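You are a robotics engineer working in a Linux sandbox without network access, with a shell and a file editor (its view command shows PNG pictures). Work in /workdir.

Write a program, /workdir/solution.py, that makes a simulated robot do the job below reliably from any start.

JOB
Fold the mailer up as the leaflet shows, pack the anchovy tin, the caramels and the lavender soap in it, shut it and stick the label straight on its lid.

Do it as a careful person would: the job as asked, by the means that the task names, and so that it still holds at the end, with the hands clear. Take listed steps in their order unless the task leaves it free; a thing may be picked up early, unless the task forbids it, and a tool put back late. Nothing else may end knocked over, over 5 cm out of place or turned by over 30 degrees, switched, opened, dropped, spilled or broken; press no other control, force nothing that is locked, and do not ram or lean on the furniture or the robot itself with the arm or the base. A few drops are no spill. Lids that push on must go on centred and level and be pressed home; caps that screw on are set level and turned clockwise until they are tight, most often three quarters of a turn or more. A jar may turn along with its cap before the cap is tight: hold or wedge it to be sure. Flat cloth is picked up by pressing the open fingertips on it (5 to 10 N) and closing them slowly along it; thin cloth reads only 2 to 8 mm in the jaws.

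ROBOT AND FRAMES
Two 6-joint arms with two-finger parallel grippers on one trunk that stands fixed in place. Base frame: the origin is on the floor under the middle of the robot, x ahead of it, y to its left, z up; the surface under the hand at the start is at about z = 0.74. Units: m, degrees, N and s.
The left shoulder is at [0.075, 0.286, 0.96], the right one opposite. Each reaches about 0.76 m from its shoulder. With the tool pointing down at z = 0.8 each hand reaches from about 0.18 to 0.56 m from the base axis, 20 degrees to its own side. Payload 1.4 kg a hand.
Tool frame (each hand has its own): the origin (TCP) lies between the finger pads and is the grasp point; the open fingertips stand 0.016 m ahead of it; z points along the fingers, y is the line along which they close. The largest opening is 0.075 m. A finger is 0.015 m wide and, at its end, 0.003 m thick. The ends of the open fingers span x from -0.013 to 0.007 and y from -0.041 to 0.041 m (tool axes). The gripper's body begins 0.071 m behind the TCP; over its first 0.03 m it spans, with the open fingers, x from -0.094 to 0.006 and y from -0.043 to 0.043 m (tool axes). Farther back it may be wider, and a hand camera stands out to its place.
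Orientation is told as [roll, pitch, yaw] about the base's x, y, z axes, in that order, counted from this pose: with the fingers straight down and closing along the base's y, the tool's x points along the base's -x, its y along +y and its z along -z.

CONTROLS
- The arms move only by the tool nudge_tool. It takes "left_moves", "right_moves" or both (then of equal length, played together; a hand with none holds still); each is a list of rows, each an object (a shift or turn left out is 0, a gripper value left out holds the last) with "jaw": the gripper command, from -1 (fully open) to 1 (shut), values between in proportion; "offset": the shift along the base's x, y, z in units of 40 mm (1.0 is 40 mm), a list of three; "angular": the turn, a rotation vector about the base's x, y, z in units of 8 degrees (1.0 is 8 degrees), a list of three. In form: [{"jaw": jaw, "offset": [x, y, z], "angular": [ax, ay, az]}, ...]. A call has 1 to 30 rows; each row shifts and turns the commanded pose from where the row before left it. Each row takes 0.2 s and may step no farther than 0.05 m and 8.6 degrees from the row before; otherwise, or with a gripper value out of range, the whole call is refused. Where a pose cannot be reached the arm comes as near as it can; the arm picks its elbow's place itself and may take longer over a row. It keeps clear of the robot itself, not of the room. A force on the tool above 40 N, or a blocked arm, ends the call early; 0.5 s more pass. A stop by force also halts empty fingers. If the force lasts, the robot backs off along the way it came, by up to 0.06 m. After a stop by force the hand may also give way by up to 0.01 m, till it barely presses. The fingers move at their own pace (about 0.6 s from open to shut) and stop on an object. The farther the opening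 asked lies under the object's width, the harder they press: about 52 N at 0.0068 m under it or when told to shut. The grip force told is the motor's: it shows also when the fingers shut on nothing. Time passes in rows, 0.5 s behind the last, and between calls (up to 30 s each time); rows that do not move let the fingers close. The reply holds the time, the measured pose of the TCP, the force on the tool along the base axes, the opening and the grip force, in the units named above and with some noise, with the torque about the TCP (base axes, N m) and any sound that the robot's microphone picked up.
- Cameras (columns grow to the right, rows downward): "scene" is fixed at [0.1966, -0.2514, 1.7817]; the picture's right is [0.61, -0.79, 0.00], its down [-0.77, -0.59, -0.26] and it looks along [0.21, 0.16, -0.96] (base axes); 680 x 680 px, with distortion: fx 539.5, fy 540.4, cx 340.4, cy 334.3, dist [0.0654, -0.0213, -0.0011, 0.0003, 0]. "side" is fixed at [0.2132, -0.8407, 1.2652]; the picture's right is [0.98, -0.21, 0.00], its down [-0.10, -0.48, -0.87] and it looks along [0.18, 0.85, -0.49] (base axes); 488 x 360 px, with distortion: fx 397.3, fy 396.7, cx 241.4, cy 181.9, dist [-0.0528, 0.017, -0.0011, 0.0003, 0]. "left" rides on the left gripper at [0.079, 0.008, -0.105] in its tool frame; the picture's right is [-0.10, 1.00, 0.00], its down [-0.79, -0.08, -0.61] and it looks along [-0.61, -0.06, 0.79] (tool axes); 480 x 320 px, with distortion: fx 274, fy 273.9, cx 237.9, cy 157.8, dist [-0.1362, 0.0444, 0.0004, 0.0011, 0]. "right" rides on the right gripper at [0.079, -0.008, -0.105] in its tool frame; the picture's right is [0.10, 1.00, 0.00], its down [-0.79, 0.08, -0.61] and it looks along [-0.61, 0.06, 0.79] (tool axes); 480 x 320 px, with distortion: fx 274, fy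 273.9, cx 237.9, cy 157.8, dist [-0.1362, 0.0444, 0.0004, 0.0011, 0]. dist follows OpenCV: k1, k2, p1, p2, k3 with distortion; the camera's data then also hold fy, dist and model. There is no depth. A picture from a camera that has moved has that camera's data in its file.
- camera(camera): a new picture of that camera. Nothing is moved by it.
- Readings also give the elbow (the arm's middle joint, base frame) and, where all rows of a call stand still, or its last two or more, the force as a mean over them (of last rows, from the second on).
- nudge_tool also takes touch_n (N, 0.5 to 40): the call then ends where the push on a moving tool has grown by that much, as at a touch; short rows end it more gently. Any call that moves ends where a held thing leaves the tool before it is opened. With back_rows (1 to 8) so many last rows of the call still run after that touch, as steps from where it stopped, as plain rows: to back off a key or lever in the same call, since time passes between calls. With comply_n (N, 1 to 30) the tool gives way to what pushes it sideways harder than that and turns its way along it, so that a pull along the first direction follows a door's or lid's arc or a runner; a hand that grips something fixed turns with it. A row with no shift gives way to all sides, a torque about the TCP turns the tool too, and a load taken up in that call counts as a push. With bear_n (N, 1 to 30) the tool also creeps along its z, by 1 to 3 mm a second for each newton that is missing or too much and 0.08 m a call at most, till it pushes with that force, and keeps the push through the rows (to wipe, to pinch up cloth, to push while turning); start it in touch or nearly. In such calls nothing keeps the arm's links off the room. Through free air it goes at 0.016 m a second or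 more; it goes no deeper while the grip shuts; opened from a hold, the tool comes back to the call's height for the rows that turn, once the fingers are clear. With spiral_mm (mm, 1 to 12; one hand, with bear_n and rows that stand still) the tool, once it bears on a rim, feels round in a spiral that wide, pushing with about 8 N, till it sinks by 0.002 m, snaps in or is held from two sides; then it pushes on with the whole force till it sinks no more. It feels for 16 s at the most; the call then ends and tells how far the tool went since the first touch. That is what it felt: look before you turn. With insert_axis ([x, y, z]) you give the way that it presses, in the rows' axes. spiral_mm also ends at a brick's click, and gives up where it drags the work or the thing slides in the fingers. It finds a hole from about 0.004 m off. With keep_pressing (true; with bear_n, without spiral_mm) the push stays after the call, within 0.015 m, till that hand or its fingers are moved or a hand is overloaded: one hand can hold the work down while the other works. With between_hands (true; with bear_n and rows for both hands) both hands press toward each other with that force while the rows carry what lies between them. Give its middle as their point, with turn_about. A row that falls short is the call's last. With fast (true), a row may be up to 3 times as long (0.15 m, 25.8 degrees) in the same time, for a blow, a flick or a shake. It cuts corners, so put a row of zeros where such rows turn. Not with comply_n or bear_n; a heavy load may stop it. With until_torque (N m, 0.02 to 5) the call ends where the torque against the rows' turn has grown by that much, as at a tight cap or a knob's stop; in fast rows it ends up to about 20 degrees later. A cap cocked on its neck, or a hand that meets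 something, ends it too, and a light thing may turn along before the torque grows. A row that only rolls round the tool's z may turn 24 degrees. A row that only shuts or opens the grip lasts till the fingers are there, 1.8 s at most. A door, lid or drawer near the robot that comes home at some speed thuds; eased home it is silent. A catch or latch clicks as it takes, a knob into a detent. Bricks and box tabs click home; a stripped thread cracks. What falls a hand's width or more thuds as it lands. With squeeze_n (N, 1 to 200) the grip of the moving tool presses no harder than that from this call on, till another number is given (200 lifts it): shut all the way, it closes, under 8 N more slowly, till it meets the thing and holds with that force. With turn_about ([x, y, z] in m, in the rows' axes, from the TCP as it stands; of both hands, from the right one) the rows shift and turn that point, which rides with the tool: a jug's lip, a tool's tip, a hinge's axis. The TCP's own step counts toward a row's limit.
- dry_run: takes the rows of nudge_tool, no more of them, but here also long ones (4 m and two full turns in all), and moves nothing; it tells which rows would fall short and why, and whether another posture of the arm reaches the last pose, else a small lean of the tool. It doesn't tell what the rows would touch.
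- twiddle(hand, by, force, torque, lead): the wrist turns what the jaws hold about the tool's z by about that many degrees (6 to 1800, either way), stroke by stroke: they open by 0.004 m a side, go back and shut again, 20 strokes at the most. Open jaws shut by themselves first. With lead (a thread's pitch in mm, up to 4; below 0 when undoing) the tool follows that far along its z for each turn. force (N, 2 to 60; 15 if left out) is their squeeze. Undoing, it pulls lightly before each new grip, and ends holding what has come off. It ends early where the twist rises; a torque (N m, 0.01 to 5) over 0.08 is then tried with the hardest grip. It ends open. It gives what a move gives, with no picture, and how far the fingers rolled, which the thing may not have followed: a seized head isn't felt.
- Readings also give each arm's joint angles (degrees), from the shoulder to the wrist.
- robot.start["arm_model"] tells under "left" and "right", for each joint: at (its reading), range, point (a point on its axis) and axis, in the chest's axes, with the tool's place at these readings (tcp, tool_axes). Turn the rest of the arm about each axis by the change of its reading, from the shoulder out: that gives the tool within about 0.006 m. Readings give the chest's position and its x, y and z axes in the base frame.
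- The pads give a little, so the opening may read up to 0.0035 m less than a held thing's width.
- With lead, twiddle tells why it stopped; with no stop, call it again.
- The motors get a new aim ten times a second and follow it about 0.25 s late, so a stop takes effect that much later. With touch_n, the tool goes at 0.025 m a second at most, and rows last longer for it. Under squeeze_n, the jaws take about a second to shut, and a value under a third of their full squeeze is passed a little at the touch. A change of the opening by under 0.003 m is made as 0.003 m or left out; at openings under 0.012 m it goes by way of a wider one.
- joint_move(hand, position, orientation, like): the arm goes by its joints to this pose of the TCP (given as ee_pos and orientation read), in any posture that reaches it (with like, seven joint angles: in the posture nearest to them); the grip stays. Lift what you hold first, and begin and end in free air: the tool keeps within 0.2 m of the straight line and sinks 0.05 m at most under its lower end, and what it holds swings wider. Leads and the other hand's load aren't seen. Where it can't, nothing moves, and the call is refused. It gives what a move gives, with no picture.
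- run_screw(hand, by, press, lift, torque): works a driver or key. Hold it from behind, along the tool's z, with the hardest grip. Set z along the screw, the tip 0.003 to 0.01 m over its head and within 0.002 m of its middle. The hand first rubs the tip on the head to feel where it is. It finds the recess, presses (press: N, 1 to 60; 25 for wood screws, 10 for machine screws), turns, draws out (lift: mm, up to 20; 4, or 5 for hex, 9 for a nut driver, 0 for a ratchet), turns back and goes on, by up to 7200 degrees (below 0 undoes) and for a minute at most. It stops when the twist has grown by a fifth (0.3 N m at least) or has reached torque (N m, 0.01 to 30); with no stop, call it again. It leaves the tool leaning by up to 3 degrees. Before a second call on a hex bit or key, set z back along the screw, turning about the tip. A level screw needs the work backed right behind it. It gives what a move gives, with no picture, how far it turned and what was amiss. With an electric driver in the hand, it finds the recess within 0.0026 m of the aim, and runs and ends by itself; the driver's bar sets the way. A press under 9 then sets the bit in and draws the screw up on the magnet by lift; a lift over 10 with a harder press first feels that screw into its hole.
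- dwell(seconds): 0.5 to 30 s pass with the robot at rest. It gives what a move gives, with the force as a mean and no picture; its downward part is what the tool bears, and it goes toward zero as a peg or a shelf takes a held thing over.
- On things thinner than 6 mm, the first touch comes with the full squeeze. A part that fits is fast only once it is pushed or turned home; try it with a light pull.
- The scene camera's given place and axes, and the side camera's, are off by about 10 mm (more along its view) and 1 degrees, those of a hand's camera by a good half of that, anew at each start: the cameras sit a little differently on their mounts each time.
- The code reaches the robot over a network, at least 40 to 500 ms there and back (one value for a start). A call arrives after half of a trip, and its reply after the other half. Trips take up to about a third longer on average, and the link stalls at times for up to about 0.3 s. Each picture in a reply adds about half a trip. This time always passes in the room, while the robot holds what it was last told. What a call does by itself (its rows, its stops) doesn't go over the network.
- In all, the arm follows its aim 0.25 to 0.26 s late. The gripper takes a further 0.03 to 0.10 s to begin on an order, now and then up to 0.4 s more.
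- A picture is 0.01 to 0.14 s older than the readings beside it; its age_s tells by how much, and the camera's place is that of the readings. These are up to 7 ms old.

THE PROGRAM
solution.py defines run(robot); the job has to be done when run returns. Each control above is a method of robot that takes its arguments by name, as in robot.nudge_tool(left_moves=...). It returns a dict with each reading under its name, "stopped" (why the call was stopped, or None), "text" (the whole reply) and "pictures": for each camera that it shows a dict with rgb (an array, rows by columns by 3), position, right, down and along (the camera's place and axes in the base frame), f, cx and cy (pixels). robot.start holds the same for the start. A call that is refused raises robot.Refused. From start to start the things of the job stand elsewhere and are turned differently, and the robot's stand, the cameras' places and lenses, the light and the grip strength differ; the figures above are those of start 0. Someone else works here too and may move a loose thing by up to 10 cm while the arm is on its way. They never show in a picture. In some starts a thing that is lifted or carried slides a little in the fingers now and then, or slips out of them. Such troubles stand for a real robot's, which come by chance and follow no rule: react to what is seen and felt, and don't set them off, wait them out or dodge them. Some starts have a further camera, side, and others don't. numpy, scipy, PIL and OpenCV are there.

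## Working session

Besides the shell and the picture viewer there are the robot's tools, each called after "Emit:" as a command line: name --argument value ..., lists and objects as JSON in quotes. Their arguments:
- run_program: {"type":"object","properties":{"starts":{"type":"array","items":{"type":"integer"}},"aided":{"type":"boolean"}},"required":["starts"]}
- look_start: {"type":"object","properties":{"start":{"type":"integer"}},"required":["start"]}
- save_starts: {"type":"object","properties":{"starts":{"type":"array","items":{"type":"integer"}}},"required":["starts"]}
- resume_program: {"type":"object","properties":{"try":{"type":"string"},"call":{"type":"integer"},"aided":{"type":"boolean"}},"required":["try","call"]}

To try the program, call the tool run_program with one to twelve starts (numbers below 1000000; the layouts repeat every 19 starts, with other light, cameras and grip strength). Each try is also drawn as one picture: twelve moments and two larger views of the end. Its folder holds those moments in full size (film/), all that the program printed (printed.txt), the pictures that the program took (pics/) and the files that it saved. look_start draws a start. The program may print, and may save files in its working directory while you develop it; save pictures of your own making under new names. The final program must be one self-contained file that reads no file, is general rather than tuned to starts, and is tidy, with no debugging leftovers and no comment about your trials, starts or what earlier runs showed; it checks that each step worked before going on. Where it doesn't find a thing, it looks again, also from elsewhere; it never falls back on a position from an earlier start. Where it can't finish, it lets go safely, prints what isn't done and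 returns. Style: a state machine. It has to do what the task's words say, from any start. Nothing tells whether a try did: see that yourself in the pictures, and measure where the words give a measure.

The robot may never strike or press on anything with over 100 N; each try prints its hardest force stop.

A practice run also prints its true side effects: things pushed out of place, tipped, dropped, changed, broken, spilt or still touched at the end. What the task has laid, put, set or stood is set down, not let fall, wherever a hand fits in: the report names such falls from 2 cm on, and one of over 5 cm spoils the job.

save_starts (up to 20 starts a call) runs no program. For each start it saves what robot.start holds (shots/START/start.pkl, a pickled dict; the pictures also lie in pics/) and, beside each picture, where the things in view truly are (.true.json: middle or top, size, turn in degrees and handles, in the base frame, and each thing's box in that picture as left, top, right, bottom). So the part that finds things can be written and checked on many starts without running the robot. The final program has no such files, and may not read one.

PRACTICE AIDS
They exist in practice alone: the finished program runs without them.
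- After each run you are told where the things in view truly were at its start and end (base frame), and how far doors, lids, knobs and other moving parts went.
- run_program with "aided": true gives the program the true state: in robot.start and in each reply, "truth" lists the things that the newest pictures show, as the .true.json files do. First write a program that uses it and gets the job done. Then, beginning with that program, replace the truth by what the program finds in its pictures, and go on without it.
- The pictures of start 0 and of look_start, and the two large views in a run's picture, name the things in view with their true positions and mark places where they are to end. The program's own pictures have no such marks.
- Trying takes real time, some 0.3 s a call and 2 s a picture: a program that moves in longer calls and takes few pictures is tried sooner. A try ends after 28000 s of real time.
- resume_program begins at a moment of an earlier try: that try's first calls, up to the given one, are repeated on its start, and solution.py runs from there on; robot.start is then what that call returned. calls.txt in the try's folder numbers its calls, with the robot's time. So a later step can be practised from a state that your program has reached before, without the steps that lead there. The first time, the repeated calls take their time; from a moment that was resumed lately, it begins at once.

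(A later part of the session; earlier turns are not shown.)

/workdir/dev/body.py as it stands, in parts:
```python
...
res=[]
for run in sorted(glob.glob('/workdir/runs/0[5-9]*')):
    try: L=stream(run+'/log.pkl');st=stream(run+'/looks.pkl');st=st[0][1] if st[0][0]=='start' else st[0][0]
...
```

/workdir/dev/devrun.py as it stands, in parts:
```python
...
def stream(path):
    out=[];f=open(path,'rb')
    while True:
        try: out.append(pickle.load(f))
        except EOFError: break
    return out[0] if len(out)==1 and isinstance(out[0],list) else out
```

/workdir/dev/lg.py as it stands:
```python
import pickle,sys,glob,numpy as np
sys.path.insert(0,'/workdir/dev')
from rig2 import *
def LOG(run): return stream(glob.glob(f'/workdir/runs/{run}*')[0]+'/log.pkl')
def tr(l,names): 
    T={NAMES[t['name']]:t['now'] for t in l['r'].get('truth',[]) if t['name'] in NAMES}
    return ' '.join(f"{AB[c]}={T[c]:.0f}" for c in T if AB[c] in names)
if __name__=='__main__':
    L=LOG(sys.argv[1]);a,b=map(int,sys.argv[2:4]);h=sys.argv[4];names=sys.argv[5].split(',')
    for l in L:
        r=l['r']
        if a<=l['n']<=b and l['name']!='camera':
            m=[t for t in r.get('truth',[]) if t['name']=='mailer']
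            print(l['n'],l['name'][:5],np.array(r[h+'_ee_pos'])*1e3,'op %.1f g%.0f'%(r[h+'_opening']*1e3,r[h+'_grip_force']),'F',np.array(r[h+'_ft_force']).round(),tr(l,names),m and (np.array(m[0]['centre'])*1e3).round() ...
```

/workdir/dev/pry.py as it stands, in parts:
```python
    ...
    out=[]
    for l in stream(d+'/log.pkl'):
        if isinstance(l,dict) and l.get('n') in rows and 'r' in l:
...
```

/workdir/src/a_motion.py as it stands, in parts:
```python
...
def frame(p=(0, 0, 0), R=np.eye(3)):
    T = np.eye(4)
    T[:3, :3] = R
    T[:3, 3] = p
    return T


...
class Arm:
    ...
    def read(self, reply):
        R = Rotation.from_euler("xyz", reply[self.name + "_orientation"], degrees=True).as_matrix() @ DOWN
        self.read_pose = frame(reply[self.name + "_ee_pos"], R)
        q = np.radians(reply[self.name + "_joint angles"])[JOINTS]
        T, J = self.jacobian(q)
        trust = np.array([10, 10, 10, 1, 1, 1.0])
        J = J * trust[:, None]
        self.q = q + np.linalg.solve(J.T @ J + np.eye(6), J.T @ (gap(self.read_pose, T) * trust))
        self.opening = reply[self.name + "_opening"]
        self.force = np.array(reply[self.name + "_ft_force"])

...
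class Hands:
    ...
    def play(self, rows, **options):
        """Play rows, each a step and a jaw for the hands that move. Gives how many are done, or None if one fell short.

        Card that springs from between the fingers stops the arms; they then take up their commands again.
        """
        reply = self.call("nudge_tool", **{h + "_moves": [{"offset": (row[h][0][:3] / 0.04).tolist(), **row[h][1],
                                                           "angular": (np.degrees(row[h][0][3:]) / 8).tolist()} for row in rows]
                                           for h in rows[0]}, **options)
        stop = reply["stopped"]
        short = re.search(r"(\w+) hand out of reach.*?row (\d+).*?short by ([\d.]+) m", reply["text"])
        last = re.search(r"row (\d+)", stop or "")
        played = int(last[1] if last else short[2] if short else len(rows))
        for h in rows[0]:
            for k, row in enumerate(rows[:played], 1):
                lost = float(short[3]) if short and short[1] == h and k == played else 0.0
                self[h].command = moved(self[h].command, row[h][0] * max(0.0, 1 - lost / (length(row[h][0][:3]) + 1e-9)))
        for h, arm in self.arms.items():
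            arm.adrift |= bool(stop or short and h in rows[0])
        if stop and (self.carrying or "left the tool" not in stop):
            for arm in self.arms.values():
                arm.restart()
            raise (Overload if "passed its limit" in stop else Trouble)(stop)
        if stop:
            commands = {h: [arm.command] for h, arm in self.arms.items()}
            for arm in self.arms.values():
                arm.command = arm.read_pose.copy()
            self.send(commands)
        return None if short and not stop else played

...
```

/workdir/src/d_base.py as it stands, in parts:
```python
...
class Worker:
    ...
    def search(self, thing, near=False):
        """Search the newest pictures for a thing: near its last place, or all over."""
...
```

```bash
cd /workdir/dev; cat > t71.py <<'E'
from lg import *
from scipy.spatial.transform import Rotation as Ro
def pose(r,h): return frame(r[h+'_ee_pos'],Ro.from_euler('xyz',r[h+'_orientation'],degrees=True).as_matrix()@DOWN)
for run in sorted(glob.glob('/workdir/runs/0[5-9]*')):
    try: L=stream(run+'/log.pkl')
    except Exception: continue
    for k,l in enumerate(L):
        s=l['r'].get('stopped')
        if s and 'blocked' in s:
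            h='left' if '(left' in s else 'right';p=L[k-1]['r']
            print(run[14:],l['n'],re.search(r'row (\d+)',s)[1],'of',len(l['kw'].get(h+'_moves',[])),'dt %.1f'%(l['r']['clock']-p['clock']),s[s.index(':')+1:60],end=' | ')
E
python3 t71.py; echo; python3 pry.py 095 | cut -c1-250 | head -30
```

```text
075_start5 506 6 of 6 dt 2.5  the arm was blocked (hand on s | 075_start5 686 6 of 6 dt 2.4  the arm was blocked (hand on  | 075_start5 768 6 of 6 dt 2.4  the arm was blocked (hand on  | 076_start1 114 13 of 13 dt 3.4  the arm was blocked (arm nea | 076_start3 282 4 of 4 dt 2.1  the arm was blocked (hand on  | 076_start3 320 4 of 4 dt 2.2  the arm was blocked (hand on  | 076_start9 126 4 of 4 dt 1.9  the arm was blocked (hand on s | 077_start1 113 14 of 16 dt 3.6  the arm was blocked (arm nea | 077_start2 782 5 of 5 dt 2.2  the arm was blocked (hand on s | 077_start3 263 4 of 4 dt 2.1  the arm was blocked (hand on  | 077_start3 306 4 of 4 dt 2.2  the arm was blocked (hand on  | 077_start4 223 4 of 4 dt 2.0  the arm was blocked (hand on  | 077_start4 256 4 of 4 dt 2.0  the arm was blocked (hand on  | 077_start4 289 4 of 4 dt 2.0  the arm was blocked (hand on  | 077_start7 682 5 of 5 dt 2.4  the arm was blocked (hand on  | 077_start7 728 5 of 5 dt 2.5  the arm was blocked; the comm | 095_start1 205 7 of 7 dt 2.7  the arm was blocked (hand on  | 095_start1 276 3 of 3 dt 1.9  the arm was blocked (hand on  | 095_start3 343 3 of 3 dt 2.0  the arm was blocked (hand on  | 095_start3 401 3 of 3 dt 2.0  the arm was blocked (hand on  | 095_start4 317 7 of 7 dt 2.6  the arm was blocked (hand on  | 095_start4 355 7 of 7 dt 2.7  the arm was blocked (hand on  | 095_start4 393 7 of 7 dt 2.6  the arm was blocked (hand on  | 095_start4 431 7 of 7 dt 2.6  the arm was blocked (hand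 on  | 
start0 E:B-0F-0 n0.4 r175 | 4:B2F0 n1.0 r174 t3 | 15:B12F5 n2.4 r174 t5 | 26:B23F7 n3.7 r174 t7 | 38:B35F7 n4.8 r175 t9 | 29:B26F5 n4.0 r175 t14 | 19:B18F3 n2.7 r174 t16 | 10:B10F0 n1.9 r173 t18
start1 E:B-0F0 n-0.1 r174 | E:B-0F0 n-0.2 r174 | 4:B1F0 n1.8 r173 t4 | 15:B11F5 n2.7 r173 t6 | 26:B22F7 n2.6 r173 t8 | 38:B36F7 n3.3 r174 t11 | 29:B24F4 n3.6 r174 t16 | 19:B17F2 n2.6 r173 t18 | 10:B11F0 n0.9 r173 t20
start10 E:B-0F0 n-0.6 r176 | 4:B0F0 n0.4 r175 t3 | 15:B8F3 n1.3 r174 t5 | 26:B17F7 n2.4 r174 t7 | 38:B32F7 n4.0 r174 t9 | 29:B22F5 n3.9 r174 t14 | 19:B13F2 n2.7 r173 t16 | 10:B9F0 n1.5 r173 t18
start11 E:B0F-0 n1.1 r177 | E:B-0F-0 n0.8 r177 | 4:B2F-0 n1.6 r177 t4 | 15:B13F5 n1.9 r177 t6 | 26:B23F7 n2.7 r176 t8 | 38:B37F7 n3.1 r176 t10 | 29:B27F5 n2.8 r177 t16 | 19:B18F2 n2.0 r176 t17 | 10:B11F0 n1.8 r176 t19
start13 
start2 E:B-0F0 n1.5 r177 | 4:B1F0 n2.3 r176 t3 | 15:B11F4 n2.7 r176 t5 | 26:B21F7 n3.6 r176 t8 | 38:B33F7 n4.4 r177 t10 | 29:B25F5 n4.2 r176 t15 | 19:B18F3 n3.0 r176 t16 | 10:B10F0 n2.7 r175 t18
start3 E:B-0F-0 n0.8 r176 | E:B-0F-0 n0.5 r177 | E:B-0F-0 n0.0 r184 | 4:B2F-0 n1.7 r176 t4 | 15:B12F5 n2.4 r176 t6 | 26:B22F7 n3.2 r175 t8 | 38:B36F7 n3.5 r176 t11 | 29:B26F4 n3.7 r175 t17 | 19:B18F2 n2.4 r175 t19 | 10:B11F0 n1.4 r175 t20
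start4 E:B-0F-0 n5.2 r172 | E:B-0F-0 n5.2 r174 | E:B-0F-0 n4.2 r187 | E:B-0F0 n3.7 r174 | E:B0F0 n3.7 r174 | E:B-0F0 n3.5 r175 | E:B-0F0 n3.1 r175 | E:B-0F0 n3.2 r176 | E:B-0F0 n2.9 r176
start6 E:B0F-0 n-0.5 r175 | 4:B0F-0 n-0.0 r174 t3 | 15:B10F4 n1.0 r174 t5 | 26:B19F7 n2.6 r174 t8 | 38:B34F7 n4.2 r174 t10 | 29:B23F4 n3.0 r174 t15 | 19:B16F2 n1.8 r173 t17 | 10:B10F0 n1.1 r173 t18
start7 E:B-0F0 n0.1 r175 | 4:B0F0 n1.2 r175 t4 | 15:B11F4 n1.9 r174 t6 | 26:B20F7 n2.8 r174 t8 | 38:B33F7 n4.2 r174 t11 | 29:B24F4 n3.5 r174 t16 | 19:B17F3 n2.0 r174 t18 | 10:B10F0 n1.7 r174 t20
start8 E:B-0F0 n1.5 r176 | 4:B3F0 n2.6 r176 t3 | 15:B12F5 n3.3 r176 t5 | 26:B23F7 n4.2 r176 t7 | 38:B35F7 n4.5 r176 t9 | 29:B27F5 n4.1 r176 t15 | 19:B19F3 n2.7 r176 t16 | 10:B11F0 n2.3 r175 t18
start9 E:B-0F0 n1.8 r177 | 4:B2F0 n2.7 r176 t3 | 15:B12F5 n3.3 r176 t5 | 26:B22F7 n3.9 r176 t7 | 38:B35F7 n4.3 r177 t9 | 29:B26F5 n3.7 r177 t14 | 19:B18F3 n3.1 r176 t16 | 10:B11F0 n2.2 r176 t17
```

```bash
cd /workdir; wc -l src/*.py; cat solution.py; ls dev; cat src/a_motion.py
```

```text
   460 src/a_motion.py
    71 src/b_mailer.py
   124 src/c_room.py
   408 src/c_sight.py
   306 src/d_base.py
   433 src/e_fold.py
   153 src/f_pack.py
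   175 src/g_lid.py
   246 src/h_plan.py
   161 src/z_job.py
  2537 total
import sys; sys.path.insert(0,'/workdir/dev')
from rig2 import *
def run(robot):
    w,spy=begin(robot); drive(w,'surveying',mishaps=8,tries=4)
__pycache__
aid.py
all19.sh
an1.py
an2.py
an3.py
an4.py
an5.py
an6.py
an7.py
b1.sh
blk.py
blk2.py
body.py
brief.sh
cal5.pkl
cal5.py
check.py
clk.py
clk2.py
clr.py
coll.py
coll2.py
crop.py
devrun.py
dry.py
dry2.py
ears.py
ed.py
exp_walls.py
facts.py
goods.py
goods2.py
hh.pkl
hhfit.pkl
kin.py
lay.py
lay2.py
lg.py
lib_dev.py
lid.py
lk.py
lk_old.py
logv.py
lv.py
mk19.py
mkpairs.py
mont.py
o_back.py
o_ear.py
o_hold.py
o_hold2.py
o_label.py
o_r.py
o_tuck.py
o_tuck2.py
o_wing.py
opt.py
ov.py
pairs.pkl
pry.py
reg.py
reh.py
res.sh
rig.py
rig2.py
rl.sh
show.sh
smoke.py
st.py
t1.py
t10.py
t11.py
t12.py
t13.py
t14.py
t15.py
t16.py
t17.py
t18.py
t2.py
t20.py
t21.py
t22.py
t23.py
t3.py
t30.py
t31.py
t32.py
t33.py
t34.py
t4.py
t40.py
t41.py
t42.py
t5.py
t50.py
t51.py
t52.py
t6.py
t60.py
t61.py
t62.py
t63.py
t7.py
t70.py
t71.py
t8.py
t9.py
tab.py
tipd.py
v1.py
v2.py
v3.py
vis0.py
w19.pkl
wl.py
import re
from collections import Counter, namedtuple
from contextlib import suppress
from types import SimpleNamespace

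import numpy as np
import cv2
from scipy.spatial.transform import Rotation

HANDS = ("left", "right")
SIDE = {"left": 1.0, "right": -1.0}
OTHER = {"left": "right", "right": "left"}
TABLE = 0.74
OPEN, SHUT = -1.0, 1.0


class Trouble(Exception):
    """A step that could not be done."""


class Overload(Trouble):
    """The robot has stopped a move that pushed too hard."""


# ---------------------------------------------------------------- geometry

def length(v):
    return np.linalg.norm(v, axis=-1)


def unit(v):
    v = np.asarray(v, float)
    return v / length(v)[..., None]


def turn(v):
    """Rotation matrix of a rotation vector."""
    return cv2.Rodrigues(np.asarray(v, float))[0]


def rx(degrees):
    return turn([np.radians(degrees), 0, 0])


def ry(degrees):
    return turn([0, np.radians(degrees), 0])


def rz(degrees):
    return turn([0, 0, np.radians(degrees)])


def frame(p=(0, 0, 0), R=np.eye(3)):
    T = np.eye(4)
    T[:3, :3] = R
    T[:3, 3] = p
    return T


def inverse(T):
    return frame(-T[:3, :3].T @ T[:3, 3], T[:3, :3].T)


def place(T, points):
    """Points as moved by a pose, or by each of a stack of poses."""
    shift = T[..., :3, 3] if T.ndim == 2 or np.ndim(points) == 1 else T[..., None, :3, 3]
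    return np.asarray(points, float) @ np.swapaxes(T[..., :3, :3], -1, -2) + shift


def gap(A, B):
    """Shift and rotation vector that lead from pose B to pose A."""
    R = A[:3, :3] @ B[:3, :3].T
    axis = np.array([R[2, 1] - R[1, 2], R[0, 2] - R[2, 0], R[1, 0] - R[0, 1]]) / 2
    sine = np.sqrt(axis @ axis)
    angle = np.arctan2(sine, (np.trace(R) - 1) / 2)
    if angle > 3.0:
        return np.r_[A[:3, 3] - B[:3, 3], Rotation.from_matrix(R).as_rotvec()]
    return np.r_[A[:3, 3] - B[:3, 3], axis * (angle / sine if sine > 1e-9 else 1.0)]


def moved(T, step):
    return frame(T[:3, 3] + step[:3], turn(step[3:]) @ T[:3, :3])


def shifted(T, shift):
    return frame(T[:3, 3] + shift, T[:3, :3])


def wrap(degrees, period=360.0):
    return (degrees + period / 2) % period - period / 2


def heading(T):
    return np.degrees(np.arctan2(T[1, 0], T[0, 0]))


def on_table(x, y, yaw):
    return frame([x, y, TABLE], rz(yaw))


DOWN = np.diag([-1.0, 1.0, -1.0])
TIP = np.array([0.001, 0.0, 0.016])


def aim(yaw=0.0, ahead=0.0, leftward=0.0):
    """Tool axes: fingers down, turned by yaw, then swung so that they point ahead and to the left."""
    return turn(np.radians([leftward, -ahead, 0])) @ rz(yaw) @ DOWN


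def tip_at(point, R, tip=TIP):
    """The tool pose that puts a point of the tool, by default its tip, on a point."""
    return frame(np.asarray(point, float) - R @ tip, R)


def attitude(R):
    """The angles of aim that give these tool axes."""
    axis = np.cross([0, 0, -1.0], R[:, 2])
    sine = np.linalg.norm(axis)
    swing = axis * (np.arctan2(sine, -R[2, 2]) / sine if sine > 1e-9 else 1.0)
    return np.array([heading(turn(-swing) @ R @ DOWN), -np.degrees(swing[1]), np.degrees(swing[0])])


def line(A, B, step=0.03, swing=5.0):
    """Poses from A to B with the tip on a straight line; the wrist never turns round the back."""
    a, b = place(A, TIP), place(B, TIP)
    first, change = attitude(A[:3, :3]), attitude(B[:3, :3]) - attitude(A[:3, :3])
    n = int(max(1, np.ceil(np.linalg.norm(b - a) / step), np.ceil(np.linalg.norm(change * [0.7, 1, 1]) / swing)))
    return [tip_at(a + (b - a) * k / n, aim(*(first + change * k / n))) for k in range(1, n + 1)]


# ---------------------------------------------------------------- arms

JOINTS = [0, 1, 3, 4, 5, 6]
WRIST = np.array([-0.044, 0.0, -0.1663, 1.0])  # where the last two axes meet, in the tool's frame
FRICTION = np.radians([0.35, 1.35, 1.15, 0.85, 0.8, 0.85])
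SAG = np.radians([0.0, 0.0, 0.3, -0.1, 0.0, 0.0])
STIFFNESS = np.array([80.0, 80, 80, 10, 10, 10])
WRIST_SAG = np.radians([0, 0, 0, 1.0, 1.5, 0])
# Errors of an arm: joint zeros, gear ratios, give under weight, backlash, foot, camera mount.
ERROR_SIZES = np.r_[[0.03] * 6, [0.012] * 6, [0, 0.002, 0.003, 0.01, 0.01, 0], [0.002] * 6,
                    [0.003] * 3, [0.006] * 3, [0.005] * 3, [0.01] * 3] + 1e-9


class Arm:
    """Kinematics of one arm, its calibration, and the state of its command."""

    contact = TIP
    adrift = False

    def __init__(self, name, start):
        model, chest = start["arm_model"][name], np.array(start["chest position"])
        self.name = name
        self.zero = np.radians(model["at"])[JOINTS]
        self.limits = np.radians(model["range"])[JOINTS]
        self.points = np.array(model["point"])[JOINTS] + chest
        self.axes = np.array([unit(model["axis"][j]) for j in JOINTS])
        self.lines = np.stack([np.c_[self.points, np.ones(6)], np.c_[self.axes, np.zeros(6)]], -1)
        self.twists = np.zeros((6, 4, 4))
        self.twists[:, :3, :3] = np.cross(self.axes[:, None], -np.eye(3))
        self.twists[:, :3, 3] = np.cross(self.points, self.axes)
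        self.tool = frame(model["tcp"] + chest, Rotation.from_matrix(np.transpose(model["tool_axes"])).as_matrix())
        self.middle = np.radians([30, 35, 85, 55, 90, 0])
        self.errors = np.zeros(len(ERROR_SIZES))
        self.lead = np.c_[-SAG, FRICTION]
        self.doubt = np.tile(np.eye(2) * np.radians(0.4) ** 2, (6, 1, 1))
        self.read(start)
        self.restart()

    def chain(self, q):
        """The tool's pose, and a point and the direction of each joint's axis; q may be a stack."""
        angles = (q - self.zero)[..., None, None]
        turns = np.eye(4) + np.sin(angles) * self.twists + (1 - np.cos(angles)) * (self.twists @ self.twists)
        for j in range(1, 6):
            turns[..., j, :, :] = turns[..., j - 1, :, :] @ turns[..., j, :, :]
        lines = turns @ self.lines
        return turns[..., 5, :, :] @ self.tool, lines[..., :3, 0], lines[..., :3, 1]

    def posture(self, T):
        """The joints, elbow up, for a stack of poses; beyond its reach the elbow comes out below zero."""
        T = inverse(self.foot(self.errors)) @ T
        s, z = SIDE[self.name], T[..., :3, 2]
        wrist = T[..., :3, :] @ WRIST - [0.06, s * 0.3, 0.96]
        swing = np.arctan2(wrist[..., 1], wrist[..., 0])
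        ahead = np.stack([np.cos(swing), np.sin(swing), 0 * swing], -1)
        across = np.stack([-np.sin(swing), np.cos(swing), 0 * swing], -1)
        pitch = np.arctan2(-z[..., 2], (z * ahead).sum(-1))
        out = (wrist * ahead).sum(-1) - 0.02 - 0.074 * np.cos(pitch)
        up = wrist[..., 2] + 0.074 * np.sin(pitch)
        upper, fore, kink = 0.264, np.hypot(0.245, 0.06), np.arctan2(0.06, 0.245)
        cosine = (out ** 2 + up ** 2 - upper ** 2 - fore ** 2) / (2 * upper * fore)
        bend = np.arccos(np.clip(cosine, -1, 1))
        shoulder = np.arctan2(out, up) - np.arctan2(fore * np.sin(bend), upper + fore * np.cos(bend))
        elbow = bend + kink - 3 * np.maximum(cosine - 1, 0)
        top = ahead * np.sin(pitch)[..., None] + np.cos(pitch)[..., None] * [0, 0, 1.0]
        roll = np.arctan2((T[..., :3, 1] * top).sum(-1), -(T[..., :3, 0] * top).sum(-1))
        sway = np.arcsin(np.clip((z * across).sum(-1), -1, 1))
        return np.stack([-s * swing, shoulder, elbow, pitch - shoulder - elbow + np.pi / 2, np.pi / 2 + s * sway, -s * roll], -1)

    def jacobian(self, q):
        T, points, axes = self.chain(q)
        r = T[:3, 3] - points
        return T, np.vstack([(axes[:, [1, 2, 0]] * r[:, [2, 0, 1]] - axes[:, [2, 0, 1]] * r[:, [1, 2, 0]]).T, axes.T])

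    def weight(self, q):
        """Rough torque of the arm's weight about each joint."""
        T, points, axes = self.chain(q)
        centres = np.vstack([points[0], (points[1:5] + points[2:6]) / 2, place(T, [-0.035, 0, -0.11])])
        masses = 9.81 * np.array([0, 1.4, 1.0, 0.45, 0.4, 0.7])
        moments = np.cumsum((centres * masses[:, None])[::-1], 0)[::-1] - points * np.cumsum(masses[::-1])[::-1, None]
        return axes[:, 1] * moments[:, 0] - axes[:, 0] * moments[:, 1]

    def joint_errors(self, errors, q, weight, play):
        return errors[:6] + errors[6:12] * (q - self.middle) + errors[12:18] * weight + errors[18:24] * play

    @staticmethod
    def foot(errors):
        return frame(errors[24:27], turn(errors[27:30]))

    def true_pose(self, errors, q, weight, play):
        return self.foot(errors) @ self.chain(q + self.joint_errors(errors, q, weight, play))[0]

    def recalibrate(self, errors):
        """Take new errors; the arm stays where it is."""
        self.errors = errors
        self.goal = self.true_pose(errors, self.goal_q, self.weight(self.goal_q), 0)

    def solve(self, T):
        """Joint readings at which the tool truly has the pose T."""
        q, T = self.posture(T), inverse(self.foot(self.errors)) @ T
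        if self.room(q) > -10:
            now, J = self.jacobian(q)
            q = q + np.linalg.solve(J.T @ J + 1e-6 * np.eye(6), J.T @ gap(T, now))
        return q - self.joint_errors(self.errors, q - self.errors[:6], self.weight(q), 0)

    def room(self, q):
        """Degrees left to the nearest joint limit, or to the stretched elbow."""
        return np.degrees(np.minimum(np.minimum(q - self.limits[:, 0], self.limits[:, 1] - q).min(-1), q[..., 2] - np.radians(20)))

    def slack(self, q):
        """Room (m) to the end of the reach and to the joints' limits, where a degree counts as 3 mm."""
        return np.minimum((self.room(q - self.errors[:6]) - 2.5) * 0.003, 0.516 * (1 - np.cos((q[..., 2] - 0.24) / 2)) - 0.008)

    def read(self, reply):
        R = Rotation.from_euler("xyz", reply[self.name + "_orientation"], degrees=True).as_matrix() @ DOWN
        self.read_pose = frame(reply[self.name + "_ee_pos"], R)
        q = np.radians(reply[self.name + "_joint angles"])[JOINTS]
        T, J = self.jacobian(q)
        trust = np.array([10, 10, 10, 1, 1, 1.0])
        J = J * trust[:, None]
        self.q = q + np.linalg.solve(J.T @ J + np.eye(6), J.T @ (gap(self.read_pose, T) * trust))
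        self.opening = reply[self.name + "_opening"]
        self.force = np.array(reply[self.name + "_ft_force"])

    @property
    def pose(self):
        return self.true_pose(self.errors, self.q, self.weight(self.q), self.play)

    @property
    def tip(self):
        return place(self.pose, TIP)

    def restart(self):
        """Take the command to stand where the arm is."""
        self.command, self.goal_q = self.read_pose.copy(), self.q.copy()
        self.play, self.push, self.before = np.zeros(6), np.zeros(3), self.q.copy()
        self.goal = self.pose

    def wanted(self):
        return self.goal_q - self.errors[18:24] * self.play

    def order(self):
        """The command that leads the joints by their friction, their sag and the push that is asked."""
        q = self.wanted()
        lead = self.lead[:, 0] + self.play * self.lead[:, 1] - WRIST_SAG * self.weight(q)
        give = self.levers(q).T @ self.push / STIFFNESS
        shares = np.linspace(0, 1, 41)
        trails = length((lead + np.outer(shares, give)) @ self.jacobian(q)[1][:3].T)
        give *= shares[trails < 0.055 + 0.0037 * length(self.push)].max(initial=0.0)  # an arm that trails by more counts as blocked
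        return self.chain(np.clip(q + lead + give, self.limits[:, 0] + 0.04, self.limits[:, 1] - 0.04))[0]

    def levers(self, q):
        T, points, axes = self.chain(q)
        return np.cross(axes, place(T, self.contact) - points).T

    def felt(self):
        """The force with which the tip pushes, from how far the joints are held back."""
        levers = self.levers(self.q)
        torque = (self.wanted() - self.q) * STIFFNESS + levers.T @ self.push
        trust = 1 / (FRICTION * STIFFNESS)
        return np.linalg.lstsq(levers.T * trust[:, None], torque * trust, rcond=None)[0]

    def plan(self, path, push=None):
        """The commands for a path of true poses; push is one force to ramp to, or one for each pose."""
        push = np.zeros(3) if push is None else np.asarray(push, float)
        pushes = push if push.ndim == 2 else np.linspace(self.push, push, len(path) + 1)[1:]
        joints, commands = [self.solve(T) for T in path], []
        if self.room(np.array(joints)).min() < min(1.5, self.room(self.goal_q) - 0.5):
            raise Trouble(f"the {self.name} hand can't reach {np.round(path[-1][:3, 3], 3)}")
        for T, q, self.push in zip(path, joints, pushes):
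            self.play = np.clip(self.play + (q - self.goal_q) / np.radians(0.15), -1, 1)
            self.goal, self.goal_q = T, q
            commands.append(self.order())
        return commands

    def learn(self):
        """After a move in free air: refine by how much each joint has to be led."""
        miss, went = self.wanted() - self.q, self.q - self.before
        drift = np.radians(0.04 + 0.15 * min(1.0, np.abs(went).max() / 0.3)) ** 2
        for j in range(6):
            self.doubt[j] += np.eye(2) * drift
            sliding = went[j] * self.play[j] > np.radians(0.15)
            if abs(self.play[j]) > 0.9 and (sliding or miss[j] * self.play[j] > 0) and abs(miss[j]) < 0.05:
                row = np.array([1.0, self.play[j]])
                gain = self.doubt[j] @ row / (row @ self.doubt[j] @ row + np.radians(0.13) ** 2)
                self.lead[j] = np.clip(self.lead[j] + gain * miss[j], [-0.017, 0.0], [0.017, 0.044])
                self.doubt[j] -= np.outer(gain, row @ self.doubt[j])

    def correct(self):
        """The command that takes up what the joints still lack."""
        miss = self.wanted() - self.q
        self.play = np.where(np.abs(miss) > np.radians([0.1, 0.15, 0.15, 0.25, 0.25, 0.4]), np.sign(miss), self.play)
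        return self.order()

    def miss(self):
        return gap(self.goal, self.pose)


class Hands:
    """Moves both arms along paths of true tool poses."""

    carrying = False

    def __init__(self, robot):
        self.robot = robot
        self.arms = {h: Arm(h, robot.start) for h in HANDS}
        self.reply = robot.start
        self.heard = ""

    def __getitem__(self, hand):
        return self.arms[hand]

    def call(self, tool, **arguments):
        reply = getattr(self.robot, tool)(**arguments)
        self.heard += "".join(row for row in reply["text"].splitlines() if row.startswith("heard"))
        if "left_ee_pos" in reply:
            self.reply = reply
            for arm in self.arms.values():
                arm.read(reply)
        return reply

    def send(self, commands, jaws=None, free=False, **options):
        """Play lists of commands, one for each hand that moves; free says that they end in free air."""
        count = max(len(c) for c in commands.values())
        commands = {h: [self[h].command] + c + c[-1:] * (count - len(c)) for h, c in commands.items()}
        jaws = {h: np.pad(np.atleast_1d(j), (0, count), "edge") for h, j in (jaws or {}).items() if j is not None}
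        rows = []
        for k in range(count):
            steps = {h: gap(c[k + 1], c[k]) for h, c in commands.items()}
            parts = int(max(max(length(s[:3]) / 0.048, length(s[3:]) / 0.145) for s in steps.values())) + 1
            rows += [{h: (s / parts, {"jaw": float(jaws[h][k])} if h in jaws else {}) for h, s in steps.items()}] * parts
        for h in commands:
            self[h].before = self[h].q.copy()
        while rows:
            played = self.play(rows[:30], **options)
            if played is None:
                if max(length(gap(c[-1], self[h].command) * [1, 1, 1, 0.2, 0.2, 0.2]) for h, c in commands.items()) > 0.04:
                    raise Trouble("an arm fell short of its path")
                break
            rows = rows[played:]
        for h in commands:
            if free and not self[h].adrift:
                self[h].learn()

    def play(self, rows, **options):
        """Play rows, each a step and a jaw for the hands that move. Gives how many are done, or None if one fell short.

        Card that springs from between the fingers stops the arms; they then take up their commands again.
        """
        reply = self.call("nudge_tool", **{h + "_moves": [{"offset": (row[h][0][:3] / 0.04).tolist(), **row[h][1],
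                                                           "angular": (np.degrees(row[h][0][3:]) / 8).tolist()} for row in rows]
                                           for h in rows[0]}, **options)
        stop = reply["stopped"]
        short = re.search(r"(\w+) hand out of reach.*?row (\d+).*?short by ([\d.]+) m", reply["text"])
        last = re.search(r"row (\d+)", stop or "")
        played = int(last[1] if last else short[2] if short else len(rows))
        for h in rows[0]:
            for k, row in enumerate(rows[:played], 1):
                lost = float(short[3]) if short and short[1] == h and k == played else 0.0
                self[h].command = moved(self[h].command, row[h][0] * max(0.0, 1 - lost / (length(row[h][0][:3]) + 1e-9)))
        for h, arm in self.arms.items():
            arm.adrift |= bool(stop or short and h in rows[0])
        if stop and (self.carrying or "left the tool" not in stop):
            for arm in self.arms.values():
                arm.restart()
            raise (Overload if "passed its limit" in stop else Trouble)(stop)
        if stop:
            commands = {h: [arm.command] for h, arm in self.arms.items()}
            for arm in self.arms.values():
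                arm.command = arm.read_pose.copy()
            self.send(commands)
        return None if short and not stop else played

    def ease(self, hand):
        """Take the lead out of the command: the hand stays where it is, and pushes no more."""
        arm, command = self[hand], self[hand].command
        arm.restart()
        arm.command = command
        self.send({hand: line(command, arm.order(), 0.015) + [arm.order()] * 2})

    def anchor(self, hand):
        """In free air: make sure that the command stands where it is thought to."""
        arm = self[hand]
        angles = Rotation.from_matrix(arm.command[:3, :3] @ DOWN).as_euler("xyz", degrees=True)
        try:
            self.call("joint_move", hand=hand, position=arm.command[:3, 3].tolist(), orientation=angles.tolist(),
                      like=self.reply[hand + "_joint angles"])
            arm.adrift = False
        except self.robot.Refused:
            arm.adrift = True

    def follow(self, paths, jaws=None, rest=0, pushes=None, **options):
        commands = {h: self[h].plan(path, (pushes or {}).get(h)) for h, path in paths.items()}
        self.send({h: c + c[-1:] * rest for h, c in commands.items()}, jaws, **options)

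    def go(self, hand, *poses, step=0.03, jaw=None, rest=0, push=None, **options):
        """Straight lines through the poses, slowly over the last stretch."""
        path = [self[hand].goal]
        for T in poses:
            path += line(path[-1], T, step)
        path[-1:] = line(path[-2], path[-1], 0.0101)
        self.follow({hand: path[1:]}, {hand: jaw}, rest, {hand: push}, **options)

    def press(self, hand, push, rows=3):
        """Stay, and push with this force."""
        self.follow({hand: [self[hand].goal] * rows}, pushes={hand: push})

    def settle(self, hand, within=0.0012, tries=3):
        """In free air: correct the command till the tip is where it should be."""
        arm = self[hand]
        for _ in range(tries):
            miss = arm.miss()
            if np.linalg.norm(miss[:3]) < within and np.linalg.norm(miss[3:]) < 0.015:
                break
            self.send({hand: [arm.correct()] * 2}, free=True)

    def limber(self):
        """Rock all joints a little, to learn their friction."""
        middle = {h: np.clip(arm.goal_q, arm.limits[:, 0] + 0.12, arm.limits[:, 1] - 0.12) for h, arm in self.arms.items()}
        for sign in (1, -1, 1, -1):
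            paths = {}
            for h, arm in self.arms.items():
                end = middle[h] + sign * np.radians([2, 2, -2, 2, 2, 2])
                paths[h] = [arm.true_pose(arm.errors, q, arm.weight(q), 0) for q in np.linspace(arm.goal_q, end, 5)[1:]]
            self.follow(paths, rest=1, free=True)

    def grip(self, hand, jaw, **options):
        self.send({hand: [self[hand].command] * 2}, {hand: jaw}, **options)

    def picture(self, camera):
        return self.call("camera", camera=camera)["pictures"][camera]
```

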